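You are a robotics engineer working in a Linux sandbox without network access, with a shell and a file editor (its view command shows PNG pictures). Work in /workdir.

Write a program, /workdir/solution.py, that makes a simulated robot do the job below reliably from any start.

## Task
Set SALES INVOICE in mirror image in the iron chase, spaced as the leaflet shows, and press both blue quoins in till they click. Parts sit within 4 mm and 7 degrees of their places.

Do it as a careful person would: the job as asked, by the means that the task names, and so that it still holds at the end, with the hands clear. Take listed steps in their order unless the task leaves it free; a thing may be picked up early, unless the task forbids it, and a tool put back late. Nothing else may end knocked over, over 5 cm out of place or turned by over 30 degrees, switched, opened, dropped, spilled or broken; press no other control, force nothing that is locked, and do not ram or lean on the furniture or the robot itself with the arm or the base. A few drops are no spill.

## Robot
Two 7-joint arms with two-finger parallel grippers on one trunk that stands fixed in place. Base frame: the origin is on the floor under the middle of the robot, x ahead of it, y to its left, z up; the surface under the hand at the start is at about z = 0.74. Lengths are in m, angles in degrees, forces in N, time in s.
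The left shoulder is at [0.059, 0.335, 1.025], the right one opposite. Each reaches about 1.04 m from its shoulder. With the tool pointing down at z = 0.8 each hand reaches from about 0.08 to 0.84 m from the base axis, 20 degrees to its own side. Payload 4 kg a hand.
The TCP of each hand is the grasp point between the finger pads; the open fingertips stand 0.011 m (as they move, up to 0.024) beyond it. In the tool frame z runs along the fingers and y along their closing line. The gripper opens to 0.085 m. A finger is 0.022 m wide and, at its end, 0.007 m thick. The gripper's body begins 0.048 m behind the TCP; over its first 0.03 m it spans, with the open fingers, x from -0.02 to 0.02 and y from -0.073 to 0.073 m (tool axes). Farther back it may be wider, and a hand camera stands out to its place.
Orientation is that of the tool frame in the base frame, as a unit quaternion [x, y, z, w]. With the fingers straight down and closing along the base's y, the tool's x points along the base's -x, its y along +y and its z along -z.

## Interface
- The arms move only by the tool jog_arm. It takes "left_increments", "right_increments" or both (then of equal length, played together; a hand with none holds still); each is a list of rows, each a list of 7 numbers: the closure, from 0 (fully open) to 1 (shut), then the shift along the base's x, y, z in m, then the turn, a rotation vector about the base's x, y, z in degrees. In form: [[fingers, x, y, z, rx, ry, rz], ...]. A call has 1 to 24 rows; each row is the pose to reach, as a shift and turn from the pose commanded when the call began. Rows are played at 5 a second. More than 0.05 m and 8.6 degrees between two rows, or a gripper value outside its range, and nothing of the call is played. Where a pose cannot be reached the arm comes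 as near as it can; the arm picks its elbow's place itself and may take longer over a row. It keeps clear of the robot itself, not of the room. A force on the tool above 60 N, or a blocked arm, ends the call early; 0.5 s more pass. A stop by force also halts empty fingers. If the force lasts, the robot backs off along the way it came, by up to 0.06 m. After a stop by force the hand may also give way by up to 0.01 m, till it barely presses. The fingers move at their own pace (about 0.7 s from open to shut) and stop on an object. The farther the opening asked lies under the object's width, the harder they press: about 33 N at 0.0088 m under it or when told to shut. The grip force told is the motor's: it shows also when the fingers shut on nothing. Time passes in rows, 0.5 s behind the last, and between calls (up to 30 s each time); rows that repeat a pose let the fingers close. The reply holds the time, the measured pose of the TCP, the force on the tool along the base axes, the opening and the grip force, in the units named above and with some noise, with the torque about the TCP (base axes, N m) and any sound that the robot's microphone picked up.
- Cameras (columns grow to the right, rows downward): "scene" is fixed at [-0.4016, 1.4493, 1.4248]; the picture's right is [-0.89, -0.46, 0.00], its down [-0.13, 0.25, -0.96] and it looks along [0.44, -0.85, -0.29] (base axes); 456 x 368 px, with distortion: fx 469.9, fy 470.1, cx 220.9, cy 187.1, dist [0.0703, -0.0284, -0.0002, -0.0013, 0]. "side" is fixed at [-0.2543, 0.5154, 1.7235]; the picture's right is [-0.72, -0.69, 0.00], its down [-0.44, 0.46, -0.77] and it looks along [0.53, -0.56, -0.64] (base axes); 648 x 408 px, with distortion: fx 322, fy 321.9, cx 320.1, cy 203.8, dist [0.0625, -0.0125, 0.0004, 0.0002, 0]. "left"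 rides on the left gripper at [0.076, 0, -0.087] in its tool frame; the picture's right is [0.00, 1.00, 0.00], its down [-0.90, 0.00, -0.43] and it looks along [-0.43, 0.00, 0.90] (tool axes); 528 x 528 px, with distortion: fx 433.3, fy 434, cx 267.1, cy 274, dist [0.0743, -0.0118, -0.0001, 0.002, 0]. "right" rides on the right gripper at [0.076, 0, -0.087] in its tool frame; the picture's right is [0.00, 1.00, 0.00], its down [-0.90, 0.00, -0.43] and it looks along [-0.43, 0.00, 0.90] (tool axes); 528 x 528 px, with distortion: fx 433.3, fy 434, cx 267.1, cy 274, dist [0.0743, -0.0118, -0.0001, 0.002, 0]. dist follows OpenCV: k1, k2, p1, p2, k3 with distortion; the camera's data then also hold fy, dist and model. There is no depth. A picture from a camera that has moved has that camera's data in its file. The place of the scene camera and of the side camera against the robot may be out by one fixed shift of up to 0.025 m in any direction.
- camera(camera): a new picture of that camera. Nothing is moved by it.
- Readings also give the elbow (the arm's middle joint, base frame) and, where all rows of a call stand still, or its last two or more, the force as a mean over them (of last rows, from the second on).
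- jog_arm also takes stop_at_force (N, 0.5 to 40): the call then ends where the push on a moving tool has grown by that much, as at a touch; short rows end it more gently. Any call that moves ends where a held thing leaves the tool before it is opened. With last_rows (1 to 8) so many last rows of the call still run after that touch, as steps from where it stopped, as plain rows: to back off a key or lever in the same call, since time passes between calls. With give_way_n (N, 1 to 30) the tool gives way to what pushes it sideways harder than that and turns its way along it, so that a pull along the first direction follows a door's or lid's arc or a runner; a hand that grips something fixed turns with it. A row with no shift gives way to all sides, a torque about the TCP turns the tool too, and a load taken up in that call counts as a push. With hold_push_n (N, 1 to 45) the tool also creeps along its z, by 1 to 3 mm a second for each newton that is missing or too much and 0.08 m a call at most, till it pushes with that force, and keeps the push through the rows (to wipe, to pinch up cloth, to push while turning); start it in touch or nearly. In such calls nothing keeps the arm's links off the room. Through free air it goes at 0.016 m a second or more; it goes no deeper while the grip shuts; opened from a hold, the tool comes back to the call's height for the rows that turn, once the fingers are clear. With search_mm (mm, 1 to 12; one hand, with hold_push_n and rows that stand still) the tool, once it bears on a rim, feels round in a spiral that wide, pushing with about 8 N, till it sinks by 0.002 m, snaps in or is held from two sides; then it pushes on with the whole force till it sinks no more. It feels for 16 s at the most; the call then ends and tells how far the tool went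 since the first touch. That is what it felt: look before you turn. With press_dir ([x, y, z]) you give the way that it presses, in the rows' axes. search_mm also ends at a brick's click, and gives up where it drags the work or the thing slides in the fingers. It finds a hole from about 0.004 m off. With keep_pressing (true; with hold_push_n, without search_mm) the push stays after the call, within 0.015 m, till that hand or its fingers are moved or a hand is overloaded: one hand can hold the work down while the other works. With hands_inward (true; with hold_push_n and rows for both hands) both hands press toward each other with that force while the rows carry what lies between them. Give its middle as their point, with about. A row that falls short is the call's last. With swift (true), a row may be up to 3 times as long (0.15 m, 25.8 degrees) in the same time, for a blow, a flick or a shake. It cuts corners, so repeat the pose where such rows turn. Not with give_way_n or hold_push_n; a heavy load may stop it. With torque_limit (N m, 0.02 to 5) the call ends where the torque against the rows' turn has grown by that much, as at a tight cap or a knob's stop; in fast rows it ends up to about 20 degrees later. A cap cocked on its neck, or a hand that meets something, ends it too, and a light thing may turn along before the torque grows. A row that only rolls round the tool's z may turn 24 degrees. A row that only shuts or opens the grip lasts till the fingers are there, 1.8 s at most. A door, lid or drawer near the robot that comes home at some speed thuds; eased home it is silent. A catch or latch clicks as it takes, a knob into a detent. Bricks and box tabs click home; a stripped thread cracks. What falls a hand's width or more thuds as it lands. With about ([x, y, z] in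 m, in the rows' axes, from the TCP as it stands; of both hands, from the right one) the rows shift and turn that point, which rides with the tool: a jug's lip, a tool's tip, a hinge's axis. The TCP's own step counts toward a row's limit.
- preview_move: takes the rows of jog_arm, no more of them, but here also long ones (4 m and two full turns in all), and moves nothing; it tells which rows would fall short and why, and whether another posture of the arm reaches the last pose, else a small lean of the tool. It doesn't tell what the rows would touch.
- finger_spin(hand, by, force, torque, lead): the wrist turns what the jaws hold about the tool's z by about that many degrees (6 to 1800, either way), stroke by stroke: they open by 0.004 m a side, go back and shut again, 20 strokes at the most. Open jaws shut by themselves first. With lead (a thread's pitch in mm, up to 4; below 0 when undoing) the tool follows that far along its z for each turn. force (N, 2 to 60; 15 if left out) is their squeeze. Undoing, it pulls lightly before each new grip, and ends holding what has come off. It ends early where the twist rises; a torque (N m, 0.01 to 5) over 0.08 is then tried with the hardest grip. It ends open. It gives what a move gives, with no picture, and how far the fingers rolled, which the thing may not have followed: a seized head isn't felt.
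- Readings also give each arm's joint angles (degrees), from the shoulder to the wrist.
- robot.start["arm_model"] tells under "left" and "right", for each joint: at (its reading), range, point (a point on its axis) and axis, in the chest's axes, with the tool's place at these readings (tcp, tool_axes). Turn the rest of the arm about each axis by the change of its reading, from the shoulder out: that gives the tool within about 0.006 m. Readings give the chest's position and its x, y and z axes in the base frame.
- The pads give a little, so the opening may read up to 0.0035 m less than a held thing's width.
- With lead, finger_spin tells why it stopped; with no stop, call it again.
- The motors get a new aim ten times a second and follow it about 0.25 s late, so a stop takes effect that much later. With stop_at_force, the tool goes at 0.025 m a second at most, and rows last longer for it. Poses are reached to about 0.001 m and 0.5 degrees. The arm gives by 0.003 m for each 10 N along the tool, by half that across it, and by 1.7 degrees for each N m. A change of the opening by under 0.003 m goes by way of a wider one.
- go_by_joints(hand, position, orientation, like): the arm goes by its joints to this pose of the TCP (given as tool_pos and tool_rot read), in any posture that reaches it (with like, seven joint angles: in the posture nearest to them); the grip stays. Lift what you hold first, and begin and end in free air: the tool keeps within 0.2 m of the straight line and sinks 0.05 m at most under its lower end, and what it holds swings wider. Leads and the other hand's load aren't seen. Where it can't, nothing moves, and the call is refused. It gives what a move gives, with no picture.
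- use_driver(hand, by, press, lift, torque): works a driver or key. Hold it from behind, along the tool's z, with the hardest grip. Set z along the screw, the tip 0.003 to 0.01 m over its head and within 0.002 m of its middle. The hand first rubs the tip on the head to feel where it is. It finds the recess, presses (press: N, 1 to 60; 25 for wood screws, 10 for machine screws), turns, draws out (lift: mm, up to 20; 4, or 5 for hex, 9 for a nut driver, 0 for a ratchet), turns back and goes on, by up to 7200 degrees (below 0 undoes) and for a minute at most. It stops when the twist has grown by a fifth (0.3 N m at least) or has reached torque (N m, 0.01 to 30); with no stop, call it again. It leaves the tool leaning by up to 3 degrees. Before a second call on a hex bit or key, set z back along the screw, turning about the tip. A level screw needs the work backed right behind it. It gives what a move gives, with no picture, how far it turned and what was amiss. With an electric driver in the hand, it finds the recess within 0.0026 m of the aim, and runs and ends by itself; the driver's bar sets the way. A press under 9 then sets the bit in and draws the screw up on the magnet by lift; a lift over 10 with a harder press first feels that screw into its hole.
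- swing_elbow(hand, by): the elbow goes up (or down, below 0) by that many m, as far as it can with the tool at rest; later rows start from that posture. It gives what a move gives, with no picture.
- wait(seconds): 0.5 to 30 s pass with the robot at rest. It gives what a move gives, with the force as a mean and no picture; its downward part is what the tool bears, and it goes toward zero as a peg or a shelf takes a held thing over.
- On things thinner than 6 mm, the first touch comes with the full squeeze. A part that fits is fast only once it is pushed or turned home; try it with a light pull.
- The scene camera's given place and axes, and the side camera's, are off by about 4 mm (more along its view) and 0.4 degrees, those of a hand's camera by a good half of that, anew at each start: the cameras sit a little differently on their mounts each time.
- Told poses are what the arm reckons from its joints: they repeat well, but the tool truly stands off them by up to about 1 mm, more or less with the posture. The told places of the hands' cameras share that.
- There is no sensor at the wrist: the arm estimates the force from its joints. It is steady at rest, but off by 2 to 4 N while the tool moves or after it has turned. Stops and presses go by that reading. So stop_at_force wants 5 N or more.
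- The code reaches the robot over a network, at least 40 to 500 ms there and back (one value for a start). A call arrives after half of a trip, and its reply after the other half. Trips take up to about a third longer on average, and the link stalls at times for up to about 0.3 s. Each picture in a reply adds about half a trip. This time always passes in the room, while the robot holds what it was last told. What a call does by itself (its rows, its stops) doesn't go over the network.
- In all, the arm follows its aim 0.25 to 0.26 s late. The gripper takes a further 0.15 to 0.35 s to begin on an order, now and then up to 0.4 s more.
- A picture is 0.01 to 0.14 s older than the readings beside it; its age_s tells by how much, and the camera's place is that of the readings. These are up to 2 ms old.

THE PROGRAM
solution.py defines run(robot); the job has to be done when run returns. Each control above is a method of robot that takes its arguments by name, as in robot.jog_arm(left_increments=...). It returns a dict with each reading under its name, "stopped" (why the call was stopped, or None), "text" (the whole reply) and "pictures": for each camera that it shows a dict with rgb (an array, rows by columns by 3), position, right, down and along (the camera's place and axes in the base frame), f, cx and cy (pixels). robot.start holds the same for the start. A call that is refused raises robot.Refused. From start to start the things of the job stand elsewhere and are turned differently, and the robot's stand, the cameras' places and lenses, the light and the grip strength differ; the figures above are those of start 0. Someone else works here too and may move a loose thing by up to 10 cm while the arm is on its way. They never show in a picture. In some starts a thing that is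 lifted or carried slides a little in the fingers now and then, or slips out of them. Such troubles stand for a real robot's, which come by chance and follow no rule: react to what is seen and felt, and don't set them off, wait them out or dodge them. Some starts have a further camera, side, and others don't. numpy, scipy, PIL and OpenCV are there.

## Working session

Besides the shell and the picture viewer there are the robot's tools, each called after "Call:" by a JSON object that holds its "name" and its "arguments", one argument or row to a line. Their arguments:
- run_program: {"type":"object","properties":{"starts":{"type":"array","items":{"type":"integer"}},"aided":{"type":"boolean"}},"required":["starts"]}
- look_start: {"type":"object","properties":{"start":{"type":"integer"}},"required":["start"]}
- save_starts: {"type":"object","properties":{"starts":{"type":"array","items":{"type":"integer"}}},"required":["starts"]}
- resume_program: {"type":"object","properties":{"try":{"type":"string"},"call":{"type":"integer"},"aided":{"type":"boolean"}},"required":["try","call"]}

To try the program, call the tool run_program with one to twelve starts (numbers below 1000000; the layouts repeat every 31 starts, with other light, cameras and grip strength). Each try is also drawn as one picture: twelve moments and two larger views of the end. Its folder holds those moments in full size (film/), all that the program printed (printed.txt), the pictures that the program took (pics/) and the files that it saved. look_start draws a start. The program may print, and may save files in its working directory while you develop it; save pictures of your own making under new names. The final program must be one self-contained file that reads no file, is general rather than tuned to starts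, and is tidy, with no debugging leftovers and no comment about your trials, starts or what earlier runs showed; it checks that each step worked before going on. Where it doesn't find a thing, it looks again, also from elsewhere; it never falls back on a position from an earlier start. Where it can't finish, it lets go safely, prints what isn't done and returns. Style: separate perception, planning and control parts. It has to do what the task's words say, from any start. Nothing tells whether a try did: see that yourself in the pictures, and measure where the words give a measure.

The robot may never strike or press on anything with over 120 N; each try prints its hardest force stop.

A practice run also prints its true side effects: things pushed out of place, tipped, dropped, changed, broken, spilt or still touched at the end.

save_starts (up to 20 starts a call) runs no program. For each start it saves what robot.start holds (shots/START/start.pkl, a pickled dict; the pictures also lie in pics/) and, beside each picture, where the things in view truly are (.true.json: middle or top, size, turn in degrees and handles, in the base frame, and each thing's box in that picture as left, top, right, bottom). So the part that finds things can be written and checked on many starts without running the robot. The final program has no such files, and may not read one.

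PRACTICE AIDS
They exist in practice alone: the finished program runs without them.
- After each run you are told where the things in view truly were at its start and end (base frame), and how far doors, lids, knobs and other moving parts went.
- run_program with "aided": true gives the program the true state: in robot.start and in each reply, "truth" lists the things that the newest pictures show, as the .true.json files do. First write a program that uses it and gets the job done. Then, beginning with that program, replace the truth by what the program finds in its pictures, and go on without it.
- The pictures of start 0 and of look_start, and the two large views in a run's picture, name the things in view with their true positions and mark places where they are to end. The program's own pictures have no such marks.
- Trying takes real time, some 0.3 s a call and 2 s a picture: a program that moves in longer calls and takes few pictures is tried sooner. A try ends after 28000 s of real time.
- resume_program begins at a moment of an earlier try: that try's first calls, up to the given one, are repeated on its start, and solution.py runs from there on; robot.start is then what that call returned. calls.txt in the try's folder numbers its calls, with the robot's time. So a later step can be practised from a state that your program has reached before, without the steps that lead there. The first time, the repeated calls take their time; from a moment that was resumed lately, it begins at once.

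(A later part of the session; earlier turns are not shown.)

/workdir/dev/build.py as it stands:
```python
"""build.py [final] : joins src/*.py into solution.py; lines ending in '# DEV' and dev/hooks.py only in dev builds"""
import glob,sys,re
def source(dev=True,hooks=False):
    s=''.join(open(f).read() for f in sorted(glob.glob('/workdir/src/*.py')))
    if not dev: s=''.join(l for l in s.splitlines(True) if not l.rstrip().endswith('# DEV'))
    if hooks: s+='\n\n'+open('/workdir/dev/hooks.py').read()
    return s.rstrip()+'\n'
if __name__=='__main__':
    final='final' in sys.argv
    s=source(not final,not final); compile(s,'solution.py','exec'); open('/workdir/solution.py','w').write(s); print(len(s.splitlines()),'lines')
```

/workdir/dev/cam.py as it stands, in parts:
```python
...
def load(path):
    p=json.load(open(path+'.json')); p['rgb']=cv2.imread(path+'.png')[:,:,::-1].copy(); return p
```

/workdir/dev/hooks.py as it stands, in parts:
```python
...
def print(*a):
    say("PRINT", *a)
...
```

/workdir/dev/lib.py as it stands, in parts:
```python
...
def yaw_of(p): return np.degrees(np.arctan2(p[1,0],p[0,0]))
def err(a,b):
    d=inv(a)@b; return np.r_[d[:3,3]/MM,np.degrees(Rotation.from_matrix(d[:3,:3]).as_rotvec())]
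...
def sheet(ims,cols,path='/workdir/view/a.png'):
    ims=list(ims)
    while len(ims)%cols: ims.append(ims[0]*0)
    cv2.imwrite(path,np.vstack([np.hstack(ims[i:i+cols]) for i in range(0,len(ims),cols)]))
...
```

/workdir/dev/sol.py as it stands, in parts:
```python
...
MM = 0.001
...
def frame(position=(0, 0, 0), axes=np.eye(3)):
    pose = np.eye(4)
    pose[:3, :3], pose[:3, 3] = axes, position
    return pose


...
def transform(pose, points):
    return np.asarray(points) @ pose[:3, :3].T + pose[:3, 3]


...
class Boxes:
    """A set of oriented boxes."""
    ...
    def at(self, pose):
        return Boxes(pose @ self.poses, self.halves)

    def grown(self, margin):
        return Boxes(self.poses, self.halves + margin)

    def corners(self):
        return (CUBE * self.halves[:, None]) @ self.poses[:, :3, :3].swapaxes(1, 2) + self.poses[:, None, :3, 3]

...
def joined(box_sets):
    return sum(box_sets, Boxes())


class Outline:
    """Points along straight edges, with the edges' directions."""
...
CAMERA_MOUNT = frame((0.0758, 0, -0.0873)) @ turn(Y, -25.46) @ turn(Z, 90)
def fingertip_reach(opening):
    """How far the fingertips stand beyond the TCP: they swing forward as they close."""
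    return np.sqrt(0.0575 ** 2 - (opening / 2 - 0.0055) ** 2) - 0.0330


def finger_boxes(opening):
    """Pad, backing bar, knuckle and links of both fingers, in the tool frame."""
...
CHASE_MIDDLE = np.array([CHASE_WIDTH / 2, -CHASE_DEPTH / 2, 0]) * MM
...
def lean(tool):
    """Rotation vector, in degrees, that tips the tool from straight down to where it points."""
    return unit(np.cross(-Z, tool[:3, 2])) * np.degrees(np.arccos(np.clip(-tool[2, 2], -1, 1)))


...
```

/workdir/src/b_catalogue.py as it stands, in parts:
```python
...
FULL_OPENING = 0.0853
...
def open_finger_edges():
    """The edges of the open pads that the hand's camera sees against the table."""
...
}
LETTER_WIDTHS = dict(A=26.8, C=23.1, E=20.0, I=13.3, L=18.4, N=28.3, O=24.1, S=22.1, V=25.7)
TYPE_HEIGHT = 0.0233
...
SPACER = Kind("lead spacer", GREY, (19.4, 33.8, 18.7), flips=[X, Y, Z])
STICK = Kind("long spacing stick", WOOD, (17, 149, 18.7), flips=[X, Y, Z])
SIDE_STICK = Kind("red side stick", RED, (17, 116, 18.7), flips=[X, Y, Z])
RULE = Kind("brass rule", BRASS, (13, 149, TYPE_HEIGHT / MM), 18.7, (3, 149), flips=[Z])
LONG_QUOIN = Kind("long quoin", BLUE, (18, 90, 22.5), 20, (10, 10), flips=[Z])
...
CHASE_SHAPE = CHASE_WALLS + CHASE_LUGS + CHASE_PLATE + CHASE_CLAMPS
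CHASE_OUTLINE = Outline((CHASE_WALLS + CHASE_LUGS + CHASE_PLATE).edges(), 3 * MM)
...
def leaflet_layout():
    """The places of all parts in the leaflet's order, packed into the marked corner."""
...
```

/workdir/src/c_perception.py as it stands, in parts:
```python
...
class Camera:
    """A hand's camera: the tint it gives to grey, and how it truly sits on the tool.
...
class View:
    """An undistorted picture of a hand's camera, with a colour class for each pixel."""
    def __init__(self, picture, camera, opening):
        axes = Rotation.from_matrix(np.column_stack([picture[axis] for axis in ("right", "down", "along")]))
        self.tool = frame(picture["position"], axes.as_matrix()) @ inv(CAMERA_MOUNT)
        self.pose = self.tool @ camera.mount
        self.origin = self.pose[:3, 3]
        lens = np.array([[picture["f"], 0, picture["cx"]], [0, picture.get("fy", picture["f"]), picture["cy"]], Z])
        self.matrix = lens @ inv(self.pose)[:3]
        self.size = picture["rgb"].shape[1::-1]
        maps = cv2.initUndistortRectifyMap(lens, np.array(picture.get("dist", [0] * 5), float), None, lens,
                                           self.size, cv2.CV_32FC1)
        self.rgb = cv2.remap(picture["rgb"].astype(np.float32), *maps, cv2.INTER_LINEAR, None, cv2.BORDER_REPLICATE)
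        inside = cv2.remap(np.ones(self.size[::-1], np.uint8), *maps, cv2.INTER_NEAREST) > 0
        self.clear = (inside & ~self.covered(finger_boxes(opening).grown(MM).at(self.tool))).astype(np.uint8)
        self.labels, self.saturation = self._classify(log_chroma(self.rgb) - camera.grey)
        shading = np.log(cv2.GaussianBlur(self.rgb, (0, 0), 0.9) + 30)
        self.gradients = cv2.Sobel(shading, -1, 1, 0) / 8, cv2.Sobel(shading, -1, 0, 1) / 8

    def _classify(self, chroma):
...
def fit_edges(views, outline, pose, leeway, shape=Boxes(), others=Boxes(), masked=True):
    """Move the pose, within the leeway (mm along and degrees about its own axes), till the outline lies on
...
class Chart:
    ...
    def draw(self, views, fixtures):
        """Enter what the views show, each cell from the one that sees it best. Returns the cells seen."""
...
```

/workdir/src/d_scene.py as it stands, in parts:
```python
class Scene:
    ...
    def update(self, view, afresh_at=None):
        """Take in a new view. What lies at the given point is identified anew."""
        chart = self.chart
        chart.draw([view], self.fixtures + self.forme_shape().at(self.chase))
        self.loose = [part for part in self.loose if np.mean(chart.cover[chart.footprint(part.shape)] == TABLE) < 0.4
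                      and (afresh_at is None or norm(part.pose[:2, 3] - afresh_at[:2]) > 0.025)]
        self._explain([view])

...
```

View /workdir/view/a.png

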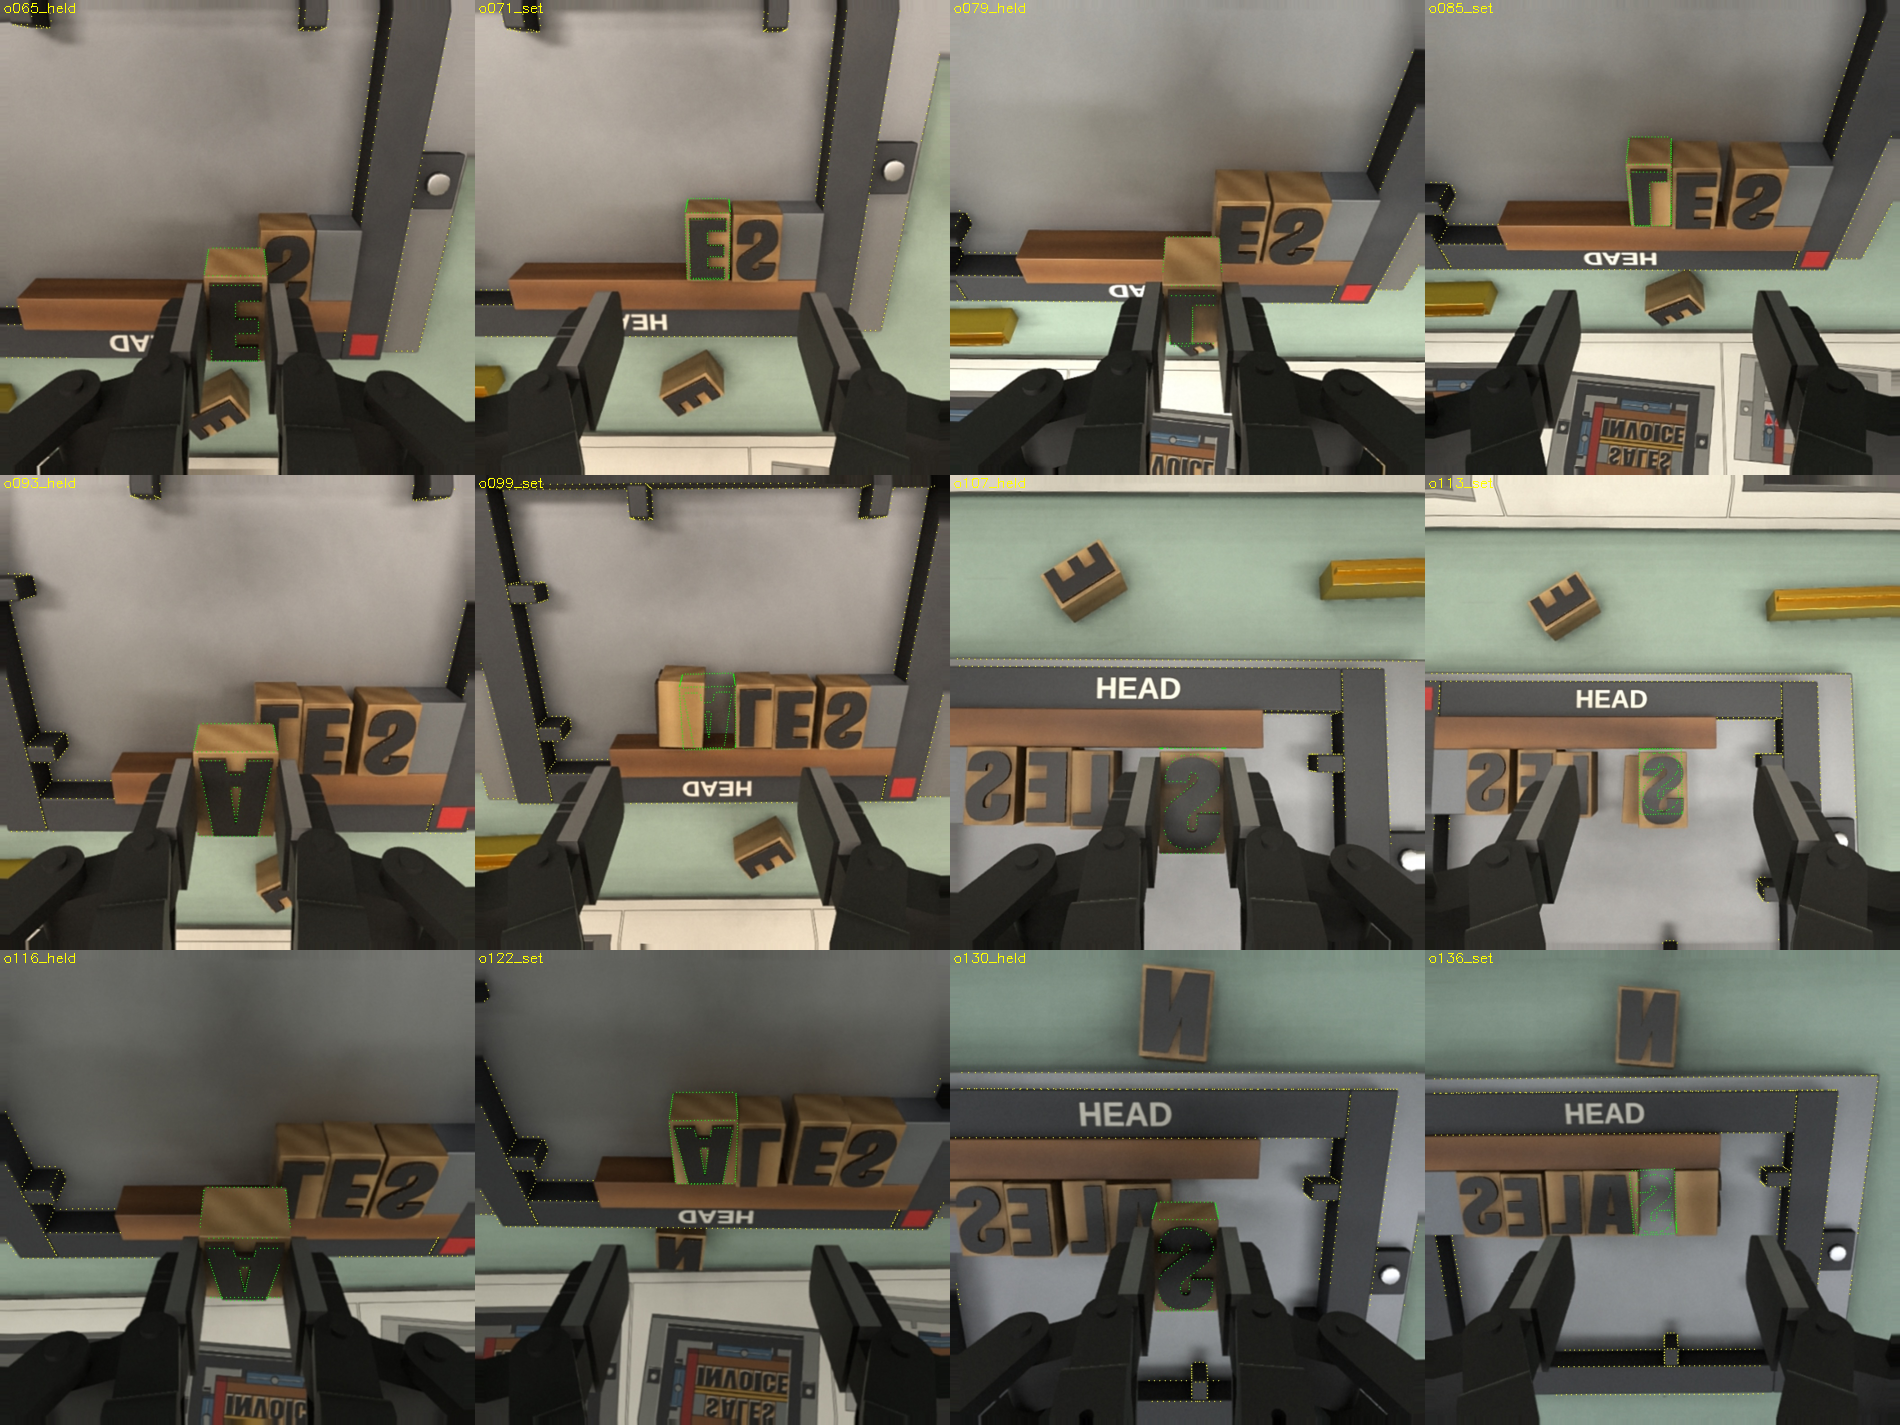

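```bash
cd /workdir && cat > dev/trace.py <<'EOF'
import sys,pickle,numpy as np
L=pickle.load(open(f'/workdir/runs/{sys.argv[1]}/log.pkl','rb')); a,b=int(sys.argv[2]),int(sys.argv[3]); c=L['chase'][:3,3]
last=None
for n,(name,kw,r) in list(enumerate(L['calls'],1))[a-1:b]:
    h=[k.split('_')[0] for k in kw if 'increments' in k]
    T=[t for t in r.get('truth',[]) if -0.16<t['centre'][0]-c[0]<0.02 and -0.21<t['centre'][1]-c[1]<0.02]
    T.sort(key=lambda t:(-round(t['centre'][0]*60),-t['centre'][1]))
    s=[f"{t['name'].split()[1][:3]}({t['centre'][0]*1e3:.0f},{t['centre'][1]*1e3:.0f},{t['centre'][2]*1e3-752:.0f},y{t['yaw']:.0f},t{t['tilt']})" for t in T]
    print(n,name[:3],*( [np.round(np.array(r[h[0]+'_tool_pos'])*1e3,1),r[h[0]+'_ft_force'],round(r[h[0]+'_opening']*1e3,1)] if h else []),*[x for x in s if not last or x not in last]); last=s
EOF
python dev/trace.py 008_start2 52 86; python - <<'EOF'
import pickle
L=pickle.load(open('/workdir/runs/008_start2/log.pkl','rb')); print([l for l in L['calls'][65][2]['text'].split('\n') if 'stopped' in l])
EOF
grep -h -A1 "^==" runs/008_*/log.txt | awk '/^==/{n=$3" "$4; for(i=1;i<=NF;i++) if($i=="w") w=$(i+1)} /grip/{a[n" "w]=a[n" "w]" "$2} END{for(k in a) print k":"a[k]}' | sort
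```

```text
52 cam spa(707,-161,9,y90,t0) spa(682,-98,9,y89,t0) s(683,-117,50,y-90,t1)
53 jog [ 678.6 -121.6  795. ] [1.2, 0.5, 2.6] 22.1 s(679,-120,18,y-90,t1)
54 jog [ 681.6 -117.9  794.8] [-1.9, -2.9, -0.9] 22.1 spa(707,-161,10,y90,t0) spa(682,-96,9,y90,t0) s(682,-117,18,y-90,t2)
55 jog [ 682.6 -117.1  795.7] [-0.1, 0.9, -1.9] 25.2 spa(707,-161,9,y90,t0) s(681,-118,12,y-89,t1)
56 jog [ 682.7 -116.9  806.8] [-0.5, 0.3, -2.2] 25.2 s(681,-118,12,y-89,t0)
57 jog [ 682.4 -116.9  842.5] [-0.9, 0.7, -1.2] 60.0
58 cam
59 jog [451.1  12.2 827.3] [-1.6, -0.1, -3.2] 60.0
60 cam
61 jog [451.8  13.9 776.2] [1.0, -1.5, 1.6] 31.9
62 jog [451.8  13.7 776.2] [0.7, -1.6, 1.3] 19.9
63 jog [452.4  14.1 826.9] [-0.4, -0.8, -1.4] 19.9
64 jog [ 681.1 -139.4  826.3] [2.0, -0.4, -1.0] 19.9 e(681,-138,50,y-90,t0)
65 cam e(681,-138,49,y-90,t0)
66 jog [ 679.8 -141.7  798.9] [-0.4, 0.4, 3.5] 19.9 s(682,-117,12,y-89,t0) e(680,-141,22,y-90,t0)
67 jog [ 682.1 -139.1  798.9] [-5.0, -2.4, 3.7] 19.9 s(682,-117,12,y-90,t0) e(682,-138,22,y-90,t1)
68 jog [ 681.9 -138.8  799.1] [-2.3, 0.2, -1.6] 23.3 e(681,-139,12,y-90,t0)
69 jog [ 682. -138.  808.] [-1.1, -1.4, -1.7] 23.3
70 jog [ 682.3 -138.1  843.6] [-0.4, -0.2, -2.5] 60.0
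71 cam
72 jog [ 456.  -494.7  899.4] [-3.0, -2.4, -1.4] 60.0
73 jog [701.9 201.1 827.5] [0.7, 0.9, -1.8] 60.5
74 cam
75 jog [702.6 200.4 778.9] [0.1, -1.2, 2.2] 30.5
76 jog [702.4 200.4 778.7] [-0.8, -1.2, 1.1] 18.5
77 jog [702.8 200.2 827.5] [0.1, -1.4, 1.0] 18.5
78 jog [ 677.1 -158.   830.1] [-0.6, 0.5, 1.1] 18.5 l(683,-158,51,y-90,t1)
79 cam l(682,-158,50,y-90,t1)
80 jog [ 673.2 -161.4  800.7] [0.6, -1.8, 2.4] 18.5 s(682,-117,12,y-91,t0) e(681,-138,12,y-91,t0) l(679,-162,22,y-90,t0)
81 jog [ 674.1 -160.2  802.2] [-3.6, -5.9, -1.2] 18.5 spa(707,-161,10,y90,t0) spa(682,-96,10,y90,t0) s(682,-117,12,y-90,t1) e(682,-138,13,y-90,t3) l(680,-161,23,y-91,t0)
82 jog [ 673.9 -160.9  802.6] [-0.8, -2.1, -0.2] 21.1 spa(707,-161,9,y90,t0) e(682,-139,13,y-90,t6) l(680,-162,12,y-89,t0)
83 jog [ 677.1 -154.9  813.1] [-0.5, -0.4, -1.9] 21.6 spa(682,-96,9,y90,t0) s(682,-117,12,y-90,t0) e(681,-143,12,y-90,t0) l(680,-163,12,y-90,t0)
84 jog [ 677.5 -155.3  849.2] [1.6, 1.3, -2.7] 59.5
85 cam
86 jog [461.3 496.1 900.8] [-0.4, -0.7, -4.0] 59.5
["stopped in row 7 (right hand): the force on the tool changed by as much as was asked; the commanded pose now lies on the row's line, as far along as the tool got"]
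brass rule 13.0: 12.7 12.8 12.8 12.7 12.7
lead spacer 19.4: 18.7 18.7 18.9 18.9 18.9 18.7 18.7 18.7
lead spacer 33.8: 34.0
letter A 26.8: 26.8 26.9 26.8 27.1
letter C 23.1: 23.0 23.2 23.3
letter C 33.8: 34.1
letter E 20.0: 20.0 20.0 19.8 19.8 20.0 20.0 19.9
letter E 33.8: 34.1
letter I 13.3: 13.3 13.1 13.1 13.1 13.1 13.1 13.2 13.2
letter L 18.4: 18.5 18.2 18.5
letter L 33.8: 34.0
letter N 28.3: 28.3 28.5 28.8 28.3
letter O 24.1: 23.9 24.0 23.9 24.0
letter S 22.1: 22.1 22.1 22.1 22.0 22.0 22.1 22.1
letter S 33.8: 33.9
letter V 25.7: 25.5 25.6 25.6 25.7
long quoin 18.0: 17.9 18.0 18.0
long spacing 17.0: 16.9 16.6 16.6 16.7 17.3 16.8 17.3
red side 17.0: 16.6 17.3 16.8
short quoin 18.0: 17.9 18.0 18.0
```

```bash
cd /workdir && cat >> dev/lib.py <<'EOF'
import json,glob,os
class Run:
    def __init__(s,name):
        s.dir='/workdir/runs/'+name; s.L=pickle.load(open(s.dir+'/log.pkl','rb')); s.cams={}
        for h,v in s.L['cameras'].items(): c=s.cams[h]=Camera.__new__(Camera); vars(c).update(v)
    def hand(s,n): return s.L['calls'][n-1][1]['camera']
    def pic(s,n):
        f=f'{s.dir}/pics/{n:03d}_{s.hand(n)}'; p=json.load(open(f+'.json')); p['rgb']=cv2.imread(f+'.png')[:,:,::-1].copy(); return p
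    def reading(s,n): return next(r for name,kw,r in s.L['calls'][:n][::-1] if name!='camera')
    def view(s,n): return View(s.pic(n),s.cams[s.hand(n)],s.reading(n)[s.hand(n)+'_opening'])
    def truth(s,n,pos):
        T=s.L['calls'][n-1][2].get('truth') or []
        t=min(T,key=lambda t:norm(pos-t['centre'])) if T else None
        return t if t and norm(pos-t['centre'])<0.01 else None
EOF
cat > dev/t4.py <<'EOF'
from lib import *
from collections import defaultdict
for name in sys.argv[1:]:
    r=Run(name); D=defaultdict(list)
    for e in r.L['events']:
        tag,n=e[:2]
        if r.L['calls'][n-1][0]!='camera': continue
        h=r.hand(n); rd=r.reading(n); told=frame(rd[h+'_tool_pos'],Rotation.from_quat(rd[h+'_tool_rot']).as_matrix())
        try: p=r.pic(n)
        except: continue
        tool=frame(p['position'],np.column_stack([p[a] for a in('right','down','along')]))@inv(CAMERA_MOUNT)
        if tag=='plan': pos=e[4][:3,3]
        elif tag=='held': pos=(tool@e[4])[:3,3]
        elif tag=='chase':
            D[h,'chase'].append((tool,(transform(e[2],CHASE_MIDDLE)-transform(r.L['chase'],CHASE_MIDDLE))/MM)); D[h,'told'].append((tool,(told-tool)[:3,3]/MM)); continue
        else: continue
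        t=r.truth(n,pos)
        if t: D[h,tag].append((tool,(pos-t['centre'])/MM))
    print(name,transform(r.L['chase'],CHASE_MIDDLE).round(4),round(yaw_of(r.L['chase']),2),[((k.mount-CAMERA_MOUNT)[:3,3]/MM).round(1) for k in r.cams.values()],len(glob.glob(r.dir+'/pics/*png')))
    for k,v in sorted(D.items()):
        A=np.vstack([np.c_[np.eye(2),T[:2,:2]] for T,e in v]); b=np.concatenate([e[:2] for T,e in v]); x=np.linalg.lstsq(np.r_[A,0.3*np.eye(4)],np.r_[b,0,0,0,0],rcond=None)[0]; z=[e[2] for T,e in v]
        print('  ',k,len(v),'base',x[:2].round(1),'tool',x[2:].round(1),'res',np.std(A@x-b).round(2),'z',np.mean(z).round(1),np.std(z).round(1))
EOF
python dev/t4.py 008_start0 008_start1 008_start2 008_start12
```

```text
008_start0 [ 0.6453 -0.0804  0.752 ] -89.89 [array([-2.2,  0.1,  1.5]), array([-0.7,  0.4,  0.7])] 68
   ('left', 'chase') 2 base [ 2.7 -0.3] tool [-0.4 -0. ] res 0.11 z -3.3 0.1
   ('left', 'plan') 1 base [-1.2 -1.1] tool [1.1 1. ] res 0.0 z -0.3 0.0
   ('left', 'told') 2 base [-104.3  -62.5] tool [-108.3  -13.6] res 7.35 z -7.2 6.5
   ('right', 'plan') 1 base [ 0.3 -0.1] tool [-0.3 -0.1] res 0.02 z -0.3 0.0
008_start1 [ 0.6469 -0.081   0.752 ] -89.53 [array([-0.5, -0.1,  0.1]), array([-0. ,  1.8,  6. ])] 96
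   ('left', 'chase') 2 base [0.3 0.2] tool [ 0.3 -0.2] res 0.28 z -2.2 0.0
   ('left', 'plan') 1 base [ 0.4 -0.3] tool [ 0.3 -0.4] res 0.03 z -0.3 0.0
   ('left', 'told') 2 base [  0.6 -26.7] tool [-0.4 26.6] res 11.13 z 1.1 0.9
   ('right', 'chase') 1 base [0.6 0. ] tool [0.2 0.6] res 0.03 z -1.9 0.0
   ('right', 'plan') 3 base [0.4 0.2] tool [ 0.4 -0.6] res 0.47 z 0.1 0.3
   ('right', 'told') 1 base [-41.9  73.8] tool [ 61.3 -58.6] res 5.21 z 1.0 0.0
008_start2 [ 0.648 -0.181  0.752] -89.75 [array([ 1.8, -0.3, -2.4]), array([ 2.2,  1.7, -2.4])] 85
   ('left', 'chase') 1 base [0.9 0.2] tool [-0.8  0.2] res 0.03 z -1.8 0.0
   ('left', 'told') 1 base [ -0.8 -23.1] tool [  0.8 -23.1] res 1.0 z -20.2 0.0
   ('right', 'chase') 5 base [ 0.4 -0.3] tool [ 0.2 -0.1] res 0.2 z -0.6 0.2
   ('right', 'plan') 2 base [-0.1 -1.5] tool [0.8 0.6] res 0.14 z 0.0 0.3
   ('right', 'told') 5 base [ 7.5 46.6] tool [-35.9  29. ] res 59.78 z -11.0 7.6
008_start12 [ 0.6947 -0.0825  0.752 ] -90.18 [array([ 0.2, -1.1,  2.8]), array([ 1. ,  1.7, -4.3])] 90
   ('right', 'chase') 4 base [2.9 1.1] tool [0.4 0.2] res 0.6 z -1.0 0.3
   ('right', 'plan') 2 base [0.1 0.9] tool [-0.5 -1.3] res 0.13 z 0.3 0.0
   ('right', 'told') 4 base [ 88.4 -42.1] tool [ 5.9 20.9] res 115.33 z -9.4 8.3
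```

```bash
cd /workdir && ls runs/008_start2/pics/*.png | xargs -n1 basename | cut -c1-3 | tr '\n' ' '; echo; grep camera runs/008_start2/calls.txt | cut -d' ' -f1 | tr '\n' ' '; echo; python - <<'EOF'
import pickle
L=pickle.load(open('/workdir/runs/008_start2/log.pkl','rb')); print([n for n,c in enumerate(L['calls'],1) if c[0]=='camera'][:40])
EOF
df -h /workdir | tail -1; du -sh runs/008_start2
```

```text
000 000 000 000 002 003 006 007 009 010 013 014 016 017 020 021 025 032 039 042 049 056 059 066 073 076 082 089 094 100 107 111 117 124 128 134 141 145 150 157 160 167 172 178 184 187 192 199 201 207 213 215 221 227 230 235 242 244 247 249 255 261 265 270 277 279 284 291 293 295 300 307 309 315 322 324 329 334 337 343 348 350 356 358 363 
2 3 5 6 8 9 11 12 14 15 17 18 21 26 32 34 39 45 47 52 58 60 65 71 74 79 85 88 93 99 102 107 113 116 121 127 129 135 140 145 151 153 158 164 166 171 177 179 184 190 192 197 203 205 208 210 215 221 224 229 235 237 242 248 250 252 257 263 265 271 277 279 284 289 291 297 302 304 309 311 316 
[2, 3, 5, 6, 8, 9, 11, 12, 14, 15, 17, 18, 21, 26, 32, 34, 39, 45, 47, 52, 58, 60, 65, 71, 74, 79, 85, 88, 93, 99, 102, 107, 113, 116, 121, 127, 129, 135, 140, 145]
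/dev/vda        252G  2.1G   80G   3% /
41M	runs/008_start2
```

```bash
cd /workdir && python - <<'EOF'
p='dev/lib.py'; s=open(p).read()
s=s.replace("""f=f'{s.dir}/pics/{n:03d}_{s.hand(n)}';""","""F=sorted([f for f in glob.glob(s.dir+'/pics/*.png') if '/000_' not in f],key=lambda f:int(os.path.basename(f).split('_')[0])); N=[k for k,c in enumerate(s.L['calls'],1) if c[0]=='camera']; f=F[len(F)-len(N)+N.index(n)][:-4];""")
open(p,'w').write(s)
EOF
python dev/t4.py 008_start0 008_start1 008_start2 008_start12
```

```text
008_start0 [ 0.6453 -0.0804  0.752 ] -89.89 [array([-2.2,  0.1,  1.5]), array([-0.7,  0.4,  0.7])] 68
   ('left', 'chase') 8 base [ 2.2 -0.6] tool [ 0.5 -0.1] res 0.43 z -3.6 0.3
   ('left', 'held') 8 base [-0.2 -0.8] tool [ 0.9 -0.3] res 0.36 z -2.5 0.5
   ('left', 'plan') 8 base [-0.1 -1. ] tool [ 2.3 -0.2] res 0.56 z -0.3 0.0
   ('left', 'told') 8 base [-0.4 -0.1] tool [0.1 0.1] res 0.22 z 0.6 0.2
   ('right', 'chase') 7 base [1.9 0.3] tool [ 0.6 -0.2] res 0.39 z -1.1 0.6
   ('right', 'held') 6 base [-0.5 -0. ] tool [-0.  -0.1] res 0.39 z -1.0 0.5
   ('right', 'plan') 6 base [-0.3  0.2] tool [ 0.8 -0.3] res 0.34 z 0.0 0.3
   ('right', 'told') 7 base [ 0.3 -0.2] tool [0.1 0.1] res 0.25 z -0.7 0.3
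008_start1 [ 0.6469 -0.081   0.752 ] -89.53 [array([-0.5, -0.1,  0.1]), array([-0. ,  1.8,  6. ])] 96
   ('left', 'chase') 8 base [0.5 0.4] tool [0.4 0.1] res 0.13 z -2.1 0.2
   ('left', 'held') 8 base [-0.8 -0.4] tool [ 0.7 -0. ] res 0.39 z -1.9 0.5
   ('left', 'plan') 9 base [-0.7 -0.2] tool [ 1.6 -0.1] res 0.31 z -0.3 0.0
   ('left', 'told') 8 base [0.4 0.3] tool [0.  0.1] res 0.19 z 0.8 0.2
   ('right', 'chase') 12 base [1.  0.6] tool [-0.1 -0.4] res 0.43 z -1.6 0.8
   ('right', 'held') 8 base [ 0.2 -0.7] tool [ 0.1 -0.3] res 0.32 z -1.5 0.6
   ('right', 'plan') 9 base [ 0.2 -0.5] tool [ 0.5 -0.6] res 0.39 z 0.0 0.3
   ('right', 'told') 12 base [-0.3 -0. ] tool [0.2 0.1] res 0.15 z -1.1 0.2
008_start2 [ 0.648 -0.181  0.752] -89.75 [array([ 1.8, -0.3, -2.4]), array([ 2.2,  1.7, -2.4])] 85
   ('left', 'chase') 3 base [0.8 0.6] tool [0.7 0. ] res 0.18 z -1.4 0.3
   ('left', 'held') 3 base [ 1.3 -0.7] tool [0.8 0.2] res 0.51 z 0.8 1.9
   ('left', 'plan') 3 base [ 0.1 -0.2] tool [ 1.1 -0.2] res 0.12 z -0.3 0.0
   ('left', 'told') 3 base [0.1 0.5] tool [-0.3  0.1] res 0.27 z 1.2 0.5
   ('right', 'chase') 17 base [ 0.2 -0. ] tool [0.1 0.3] res 0.32 z -0.8 0.7
   ('right', 'held') 13 base [ 0.1 -0.8] tool [ 0.2 -0. ] res 0.31 z -0.6 0.6
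   ('right', 'plan') 13 base [ 0.2 -0.7] tool [0.2 0.3] res 0.34 z -0.1 0.3
   ('right', 'told') 17 base [-0.  -0.1] tool [ 0.1 -0. ] res 0.24 z -1.1 0.3
008_start12 [ 0.6947 -0.0825  0.752 ] -90.18 [array([ 0.2, -1.1,  2.8]), array([ 1. ,  1.7, -4.3])] 90
   ('left', 'chase') 6 base [2.2 0.9] tool [-0.1  0. ] res 0.6 z -2.1 0.5
   ('left', 'held') 6 base [-0.9 -0.9] tool [0.4 0.1] res 0.22 z -1.2 0.5
   ('left', 'plan') 6 base [-0.8 -0.9] tool [ 1.5 -0. ] res 0.4 z -0.3 0.0
   ('left', 'told') 6 base [ 0.3 -0.4] tool [0.2 0.1] res 0.18 z 0.8 0.5
   ('right', 'chase') 14 base [2.9 1.5] tool [ 0.9 -0.5] res 0.48 z -1.3 0.9
   ('right', 'held') 11 base [-0.2 -1. ] tool [ 0.6 -0.2] res 0.43 z -0.7 0.8
   ('right', 'plan') 11 base [-0.6 -0.6] tool [ 0.8 -0.3] res 0.44 z -0.1 0.3
   ('right', 'told') 14 base [0.  0.2] tool [0.2 0. ] res 0.19 z -0.6 0.3
```

```bash
cd /workdir && python - <<'EOF'
p='src/c_perception.py'; s=open(p).read()
s=s.replace("""        shading = np.log(cv2.GaussianBlur(self.rgb, (0, 0), 0.9) + 30)
        self.gradients = cv2.Sobel(shading, -1, 1, 0) / 8, cv2.Sobel(shading, -1, 0, 1) / 8
""","""        smooth, light = cv2.GaussianBlur(self.rgb, (0, 0), 0.9), cv2.blur(self.rgb, (41, 41)) + 30
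        self.gradients = [cv2.Sobel(smooth, -1, *order) / (8 * light) for order in ((1, 0), (0, 1))]
""")
open(p,'w').write(s)
p='src/b_catalogue.py'; s=open(p).read()
s=s.replace("dict(A=26.8, C=23.1, E=20.0, I=13.3, L=18.4, N=28.3, O=24.1, S=22.1, V=25.7)","dict(A=26.8, C=23.1, E=19.9, I=13.1, L=18.4, N=28.3, O=24.0, S=22.1, V=25.6)")
s=s.replace("33.8","34").replace("(19.4, 34, 18.7)","(18.7, 34, 18.7)").replace("(17, 149,","(16.7, 149,").replace("(17, 116,","(16.7, 116,").replace("(13, 149,","(12.7, 149,")
open(p,'w').write(s)
EOF
cat > dev/t5.py <<'EOF'
from lib import *
from collections import defaultdict
KINDS={s.kind.name:s.kind for s in leaflet_layout()}; SL=leaflet_layout(); ALL=defaultdict(list)
for name in sys.argv[1:]:
    r=Run(name); D=defaultdict(list)
    N=[k for k,c in enumerate(r.L['calls'],1) if c[0]=='camera'][:12]
    r.cams={h:Camera([r.pic(n) for n in N if r.hand(n)==h]) for h in r.cams}
    for e in r.L['events']:
        tag,n=e[:2]
        if r.L['calls'][n-1][0]!='camera' or tag not in('plan','chase'): continue
        h=r.hand(n); v=r.view(n)
        if tag=='plan':
            k=KINDS[e[2]]; t=r.truth(n,e[4][:3,3])
            if t: D[h,'plan'].append((v.tool,(fit_edges([v],k.outline,e[4],(3,3,0,0,0,3),k.shape)[0][:3,3]-t['centre'])/MM))
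        else:
            c=fit_edges([v],CHASE_OUTLINE,e[2],(3,3,4,0,0,1),CHASE_SHAPE+joined(s.kind.bounds.at(s.pose) for s in SL[:e[3]+1]).grown(2*MM))[0]
            D[h,'chase'].append((v.tool,(transform(c,CHASE_MIDDLE)-transform(r.L['chase'],CHASE_MIDDLE))/MM))
    print(name,[((k.mount-CAMERA_MOUNT)[:3,3]/MM).round(1) for k in r.cams.values()])
    for k,v in sorted(D.items()):
        A=np.vstack([np.c_[np.eye(2),T[:2,:2]] for T,e in v]); b=np.concatenate([e[:2] for T,e in v]); x=np.linalg.lstsq(np.r_[A,0.3*np.eye(4)],np.r_[b,0,0,0,0],rcond=None)[0]; z=[e[2] for T,e in v]
        print('  ',k,len(v),'base',x[:2].round(1),'tool',x[2:].round(1),'res',np.std(A@x-b).round(2),'z',np.mean(z).round(1),np.std(z).round(1))
EOF
python dev/t5.py 008_start0 008_start1 008_start2 008_start12; cat > dev/t6.py <<'EOF'
from lib import *
ims=[]
for name,h in(('008_start0','left'),('008_start2','right')):
    r=Run(name); N=[k for k,c in enumerate(r.L['calls'],1) if c[0]=='camera'][:12]; P=[r.pic(n) for n in N if r.hand(n)==h]; c=Camera(P)
    v=View(dict(P[0],rgb=np.mean([p['rgb'] for p in P],0)*1.6),c,FULL_OPENING)
    ims.append(draw(v,[(Outline(open_finger_edges(),MM),v.tool,Boxes(),(0,0,255))],3)[930:])
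sheet(ims,1)
EOF
python dev/t6.py
```

```text
008_start0 [array([-2.1,  0. ,  1.2]), array([-0.6,  0.4,  0.4])]
   ('left', 'chase') 8 base [ 2.1 -0.7] tool [ 0.5 -0.1] res 0.41 z -3.4 0.3
   ('left', 'plan') 8 base [-0.1 -1. ] tool [ 2.2 -0.2] res 0.56 z -0.3 0.0
   ('right', 'chase') 7 base [2.1 0.4] tool [ 0.6 -0.2] res 0.26 z -1.0 0.5
   ('right', 'plan') 6 base [-0.3  0.1] tool [ 0.8 -0.3] res 0.35 z 0.0 0.3
008_start1 [array([-0.4, -0.1, -0.1]), array([0.1, 1.9, 5.8])]
   ('left', 'chase') 8 base [0.4 0.5] tool [0.4 0. ] res 0.23 z -2.3 0.4
   ('left', 'plan') 9 base [-0.7 -0.2] tool [ 1.6 -0.1] res 0.31 z -0.3 0.0
   ('right', 'chase') 12 base [1.  0.6] tool [-0.  -0.3] res 0.45 z -1.7 1.1
   ('right', 'plan') 9 base [ 0.1 -0.4] tool [ 0.6 -0.3] res 0.44 z 0.0 0.3
008_start2 [array([ 1.8, -0.3, -2.5]), array([ 2.3,  1.7, -2.6])]
   ('left', 'chase') 3 base [0.9 0.5] tool [0.7 0.1] res 0.24 z -1.5 0.5
   ('left', 'plan') 3 base [ 0.1 -0.2] tool [ 1.1 -0.2] res 0.12 z -0.3 0.0
   ('right', 'chase') 17 base [ 0.1 -0. ] tool [0.  0.3] res 0.34 z -0.6 0.8
   ('right', 'plan') 13 base [ 0.2 -0.7] tool [0.2 0.3] res 0.35 z -0.1 0.3
008_start12 [array([ 0.2, -1.2,  2.7]), array([ 1. ,  1.7, -4.4])]
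   ('left', 'chase') 6 base [2.3 1.1] tool [ 0.1 -0. ] res 0.38 z -2.1 0.5
   ('left', 'plan') 6 base [-0.9 -0.9] tool [ 1.5 -0.1] res 0.4 z -0.3 0.0
   ('right', 'chase') 14 base [3.  1.6] tool [ 1.  -0.5] res 0.47 z -1.2 1.0
   ('right', 'plan') 11 base [-0.6 -0.6] tool [ 0.8 -0.4] res 0.43 z -0.1 0.3
```

View /workdir/view/a.png

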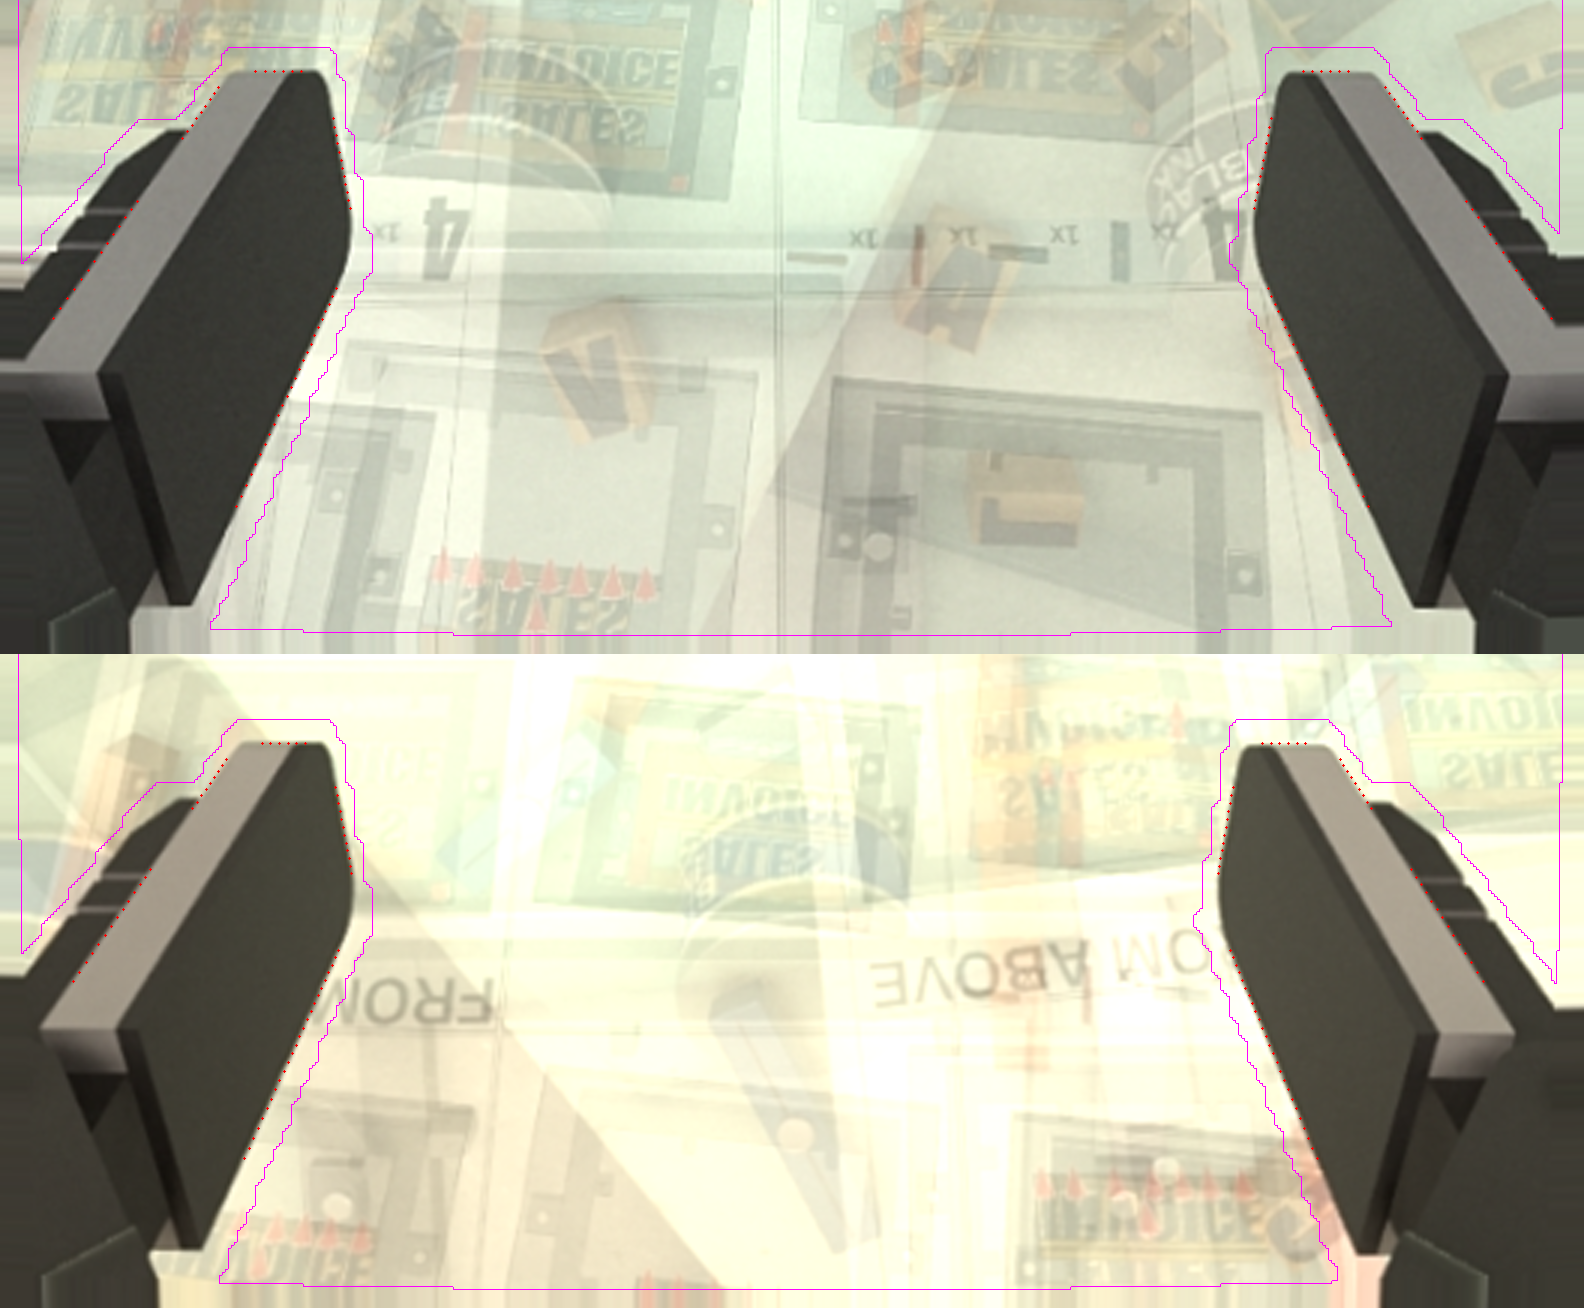

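```bash
cd /workdir && cat > dev/t7.py <<'EOF'
from lib import *
# fingertip height (camera-derived frame) vs. true height of the held part, and fit of the finger edges when closed
KINDS={s.kind.name:s.kind for s in leaflet_layout()}
for name in sys.argv[1:]:
    r=Run(name); out={'left':[],'right':[]}
    ev=r.L['events']
    for e,e2 in zip(ev,ev[1:]):
        if e[0]=='held' and e2[0]=='chase':
            n=e[1]; h=r.hand(n); v=r.view(n); rd=r.reading(n); w=rd[h+'_opening']
            E=open_finger_edges().copy(); E[...,1]-=np.sign(E[...,1])*(FULL_OPENING-w)/2; E[...,2]+=fingertip_reach(w)-fingertip_reach(FULL_OPENING); E=E[E[:,0,0]>0.005]
            f,sh=fit_edges([v],Outline(E,MM),v.tool,(0,1,4,0,0,0),masked=False); out[h].append(err(v.tool,f)[:3])
            P=lambda rd:frame(rd[h+'_tool_pos'],Rotation.from_quat(rd[h+'_tool_rot']).as_matrix())
            r2=r.L['calls'][n][2]; tool=P(r2)@inv(P(rd))@v.tool
            low=finger_boxes(w).at(tool).corners()[...,2].min()-0.752
            if low<0.0265 and e[2].startswith('letter') and w<0.03 and e2[3] not in(2,9): print(name,h,e[2],'tip',round(low/MM,1),'visionz',round((e2[2][2,3]-.752)/MM,1),'F',r2[h+'_ft_force'][2],bool(r2['stopped']),'lean',norm(lean(tool)).round())
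    print([np.median(o,0).round(2) for o in out.values()])
EOF
python dev/t7.py 008_start0 008_start1 008_start2 008_start12; grep -h -A1 "jog_arm heard" runs/008_*/log.txt | cut -c1-150
```

```text
008_start0 right letter E tip 23.4 visionz -2.0 F 5.6 False lean 0.0
008_start0 left letter L tip 19.5 visionz -3.3 F 1.0 False lean 6.0
008_start0 left letter I tip 20.5 visionz -3.7 F 5.8 False lean 10.0
[array([ 0.  , -0.69,  0.29]), array([ 0.  , -0.56,  0.29])]
008_start1 right letter E tip 22.9 visionz -1.6 F 2.8 False lean 0.0
008_start1 left letter L tip 21.8 visionz -2.4 F 1.1 False lean 7.0
008_start1 left letter A tip 21.7 visionz -1.8 F 1.2 False lean 12.0
008_start1 left letter C tip 21.5 visionz -2.3 F 1.8 False lean 1.0
008_start1 left letter I tip 22.0 visionz -2.2 F 3.1 False lean 1.0
008_start1 left letter O tip 21.8 visionz -2.2 F 2.4 False lean 1.0
[array([-0.  , -0.86,  0.29]), array([ 0.  , -0.68, -0.13])]
008_start2 right letter E tip 23.6 visionz -1.0 F 3.5 True lean 0.0
008_start2 left letter L tip 20.1 visionz -1.3 F 2.4 False lean 21.0
008_start2 right letter C tip 23.6 visionz -0.4 F 5.7 False lean 1.0
008_start2 right letter I tip 23.1 visionz -0.9 F 6.1 False lean 1.0
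008_start2 right letter O tip 23.4 visionz 0.0 F 3.1 False lean 1.0
008_start2 left letter V tip 22.3 visionz -1.0 F 3.0 False lean 16.0
008_start2 right letter N tip 23.1 visionz -0.6 F 5.3 False lean 1.0
008_start2 right letter I tip 22.9 visionz -0.9 F 4.2 False lean 21.0
[array([-0.  , -0.75,  0.  ]), array([ 0.  , -0.52, -0.  ])]
008_start12 right letter E tip 22.2 visionz -1.9 F 2.7 False lean 6.0
008_start12 left letter A tip 20.6 visionz -2.3 F 1.8 False lean 20.0
008_start12 left letter C tip 21.7 visionz -2.4 F 2.0 False lean 3.0
008_start12 right letter I tip 23.3 visionz -0.9 F 3.7 False lean 2.0
008_start12 right letter O tip 22.6 visionz -1.1 F 4.1 False lean 1.0
008_start12 left letter V tip 21.6 visionz -1.7 F 2.1 False lean 10.0
[array([0.  , 0.93, 0.  ]), array([ 0.  , -0.66,  0.31])]
   ! 306 jog_arm heard: snap | stopped in row 8 (right hand): the force on the tool changed by as much as was asked; the commanded pose now lies on th
   press [ 0.7 -0.1  1.3] [-0.9 -0.9  0.7]
```

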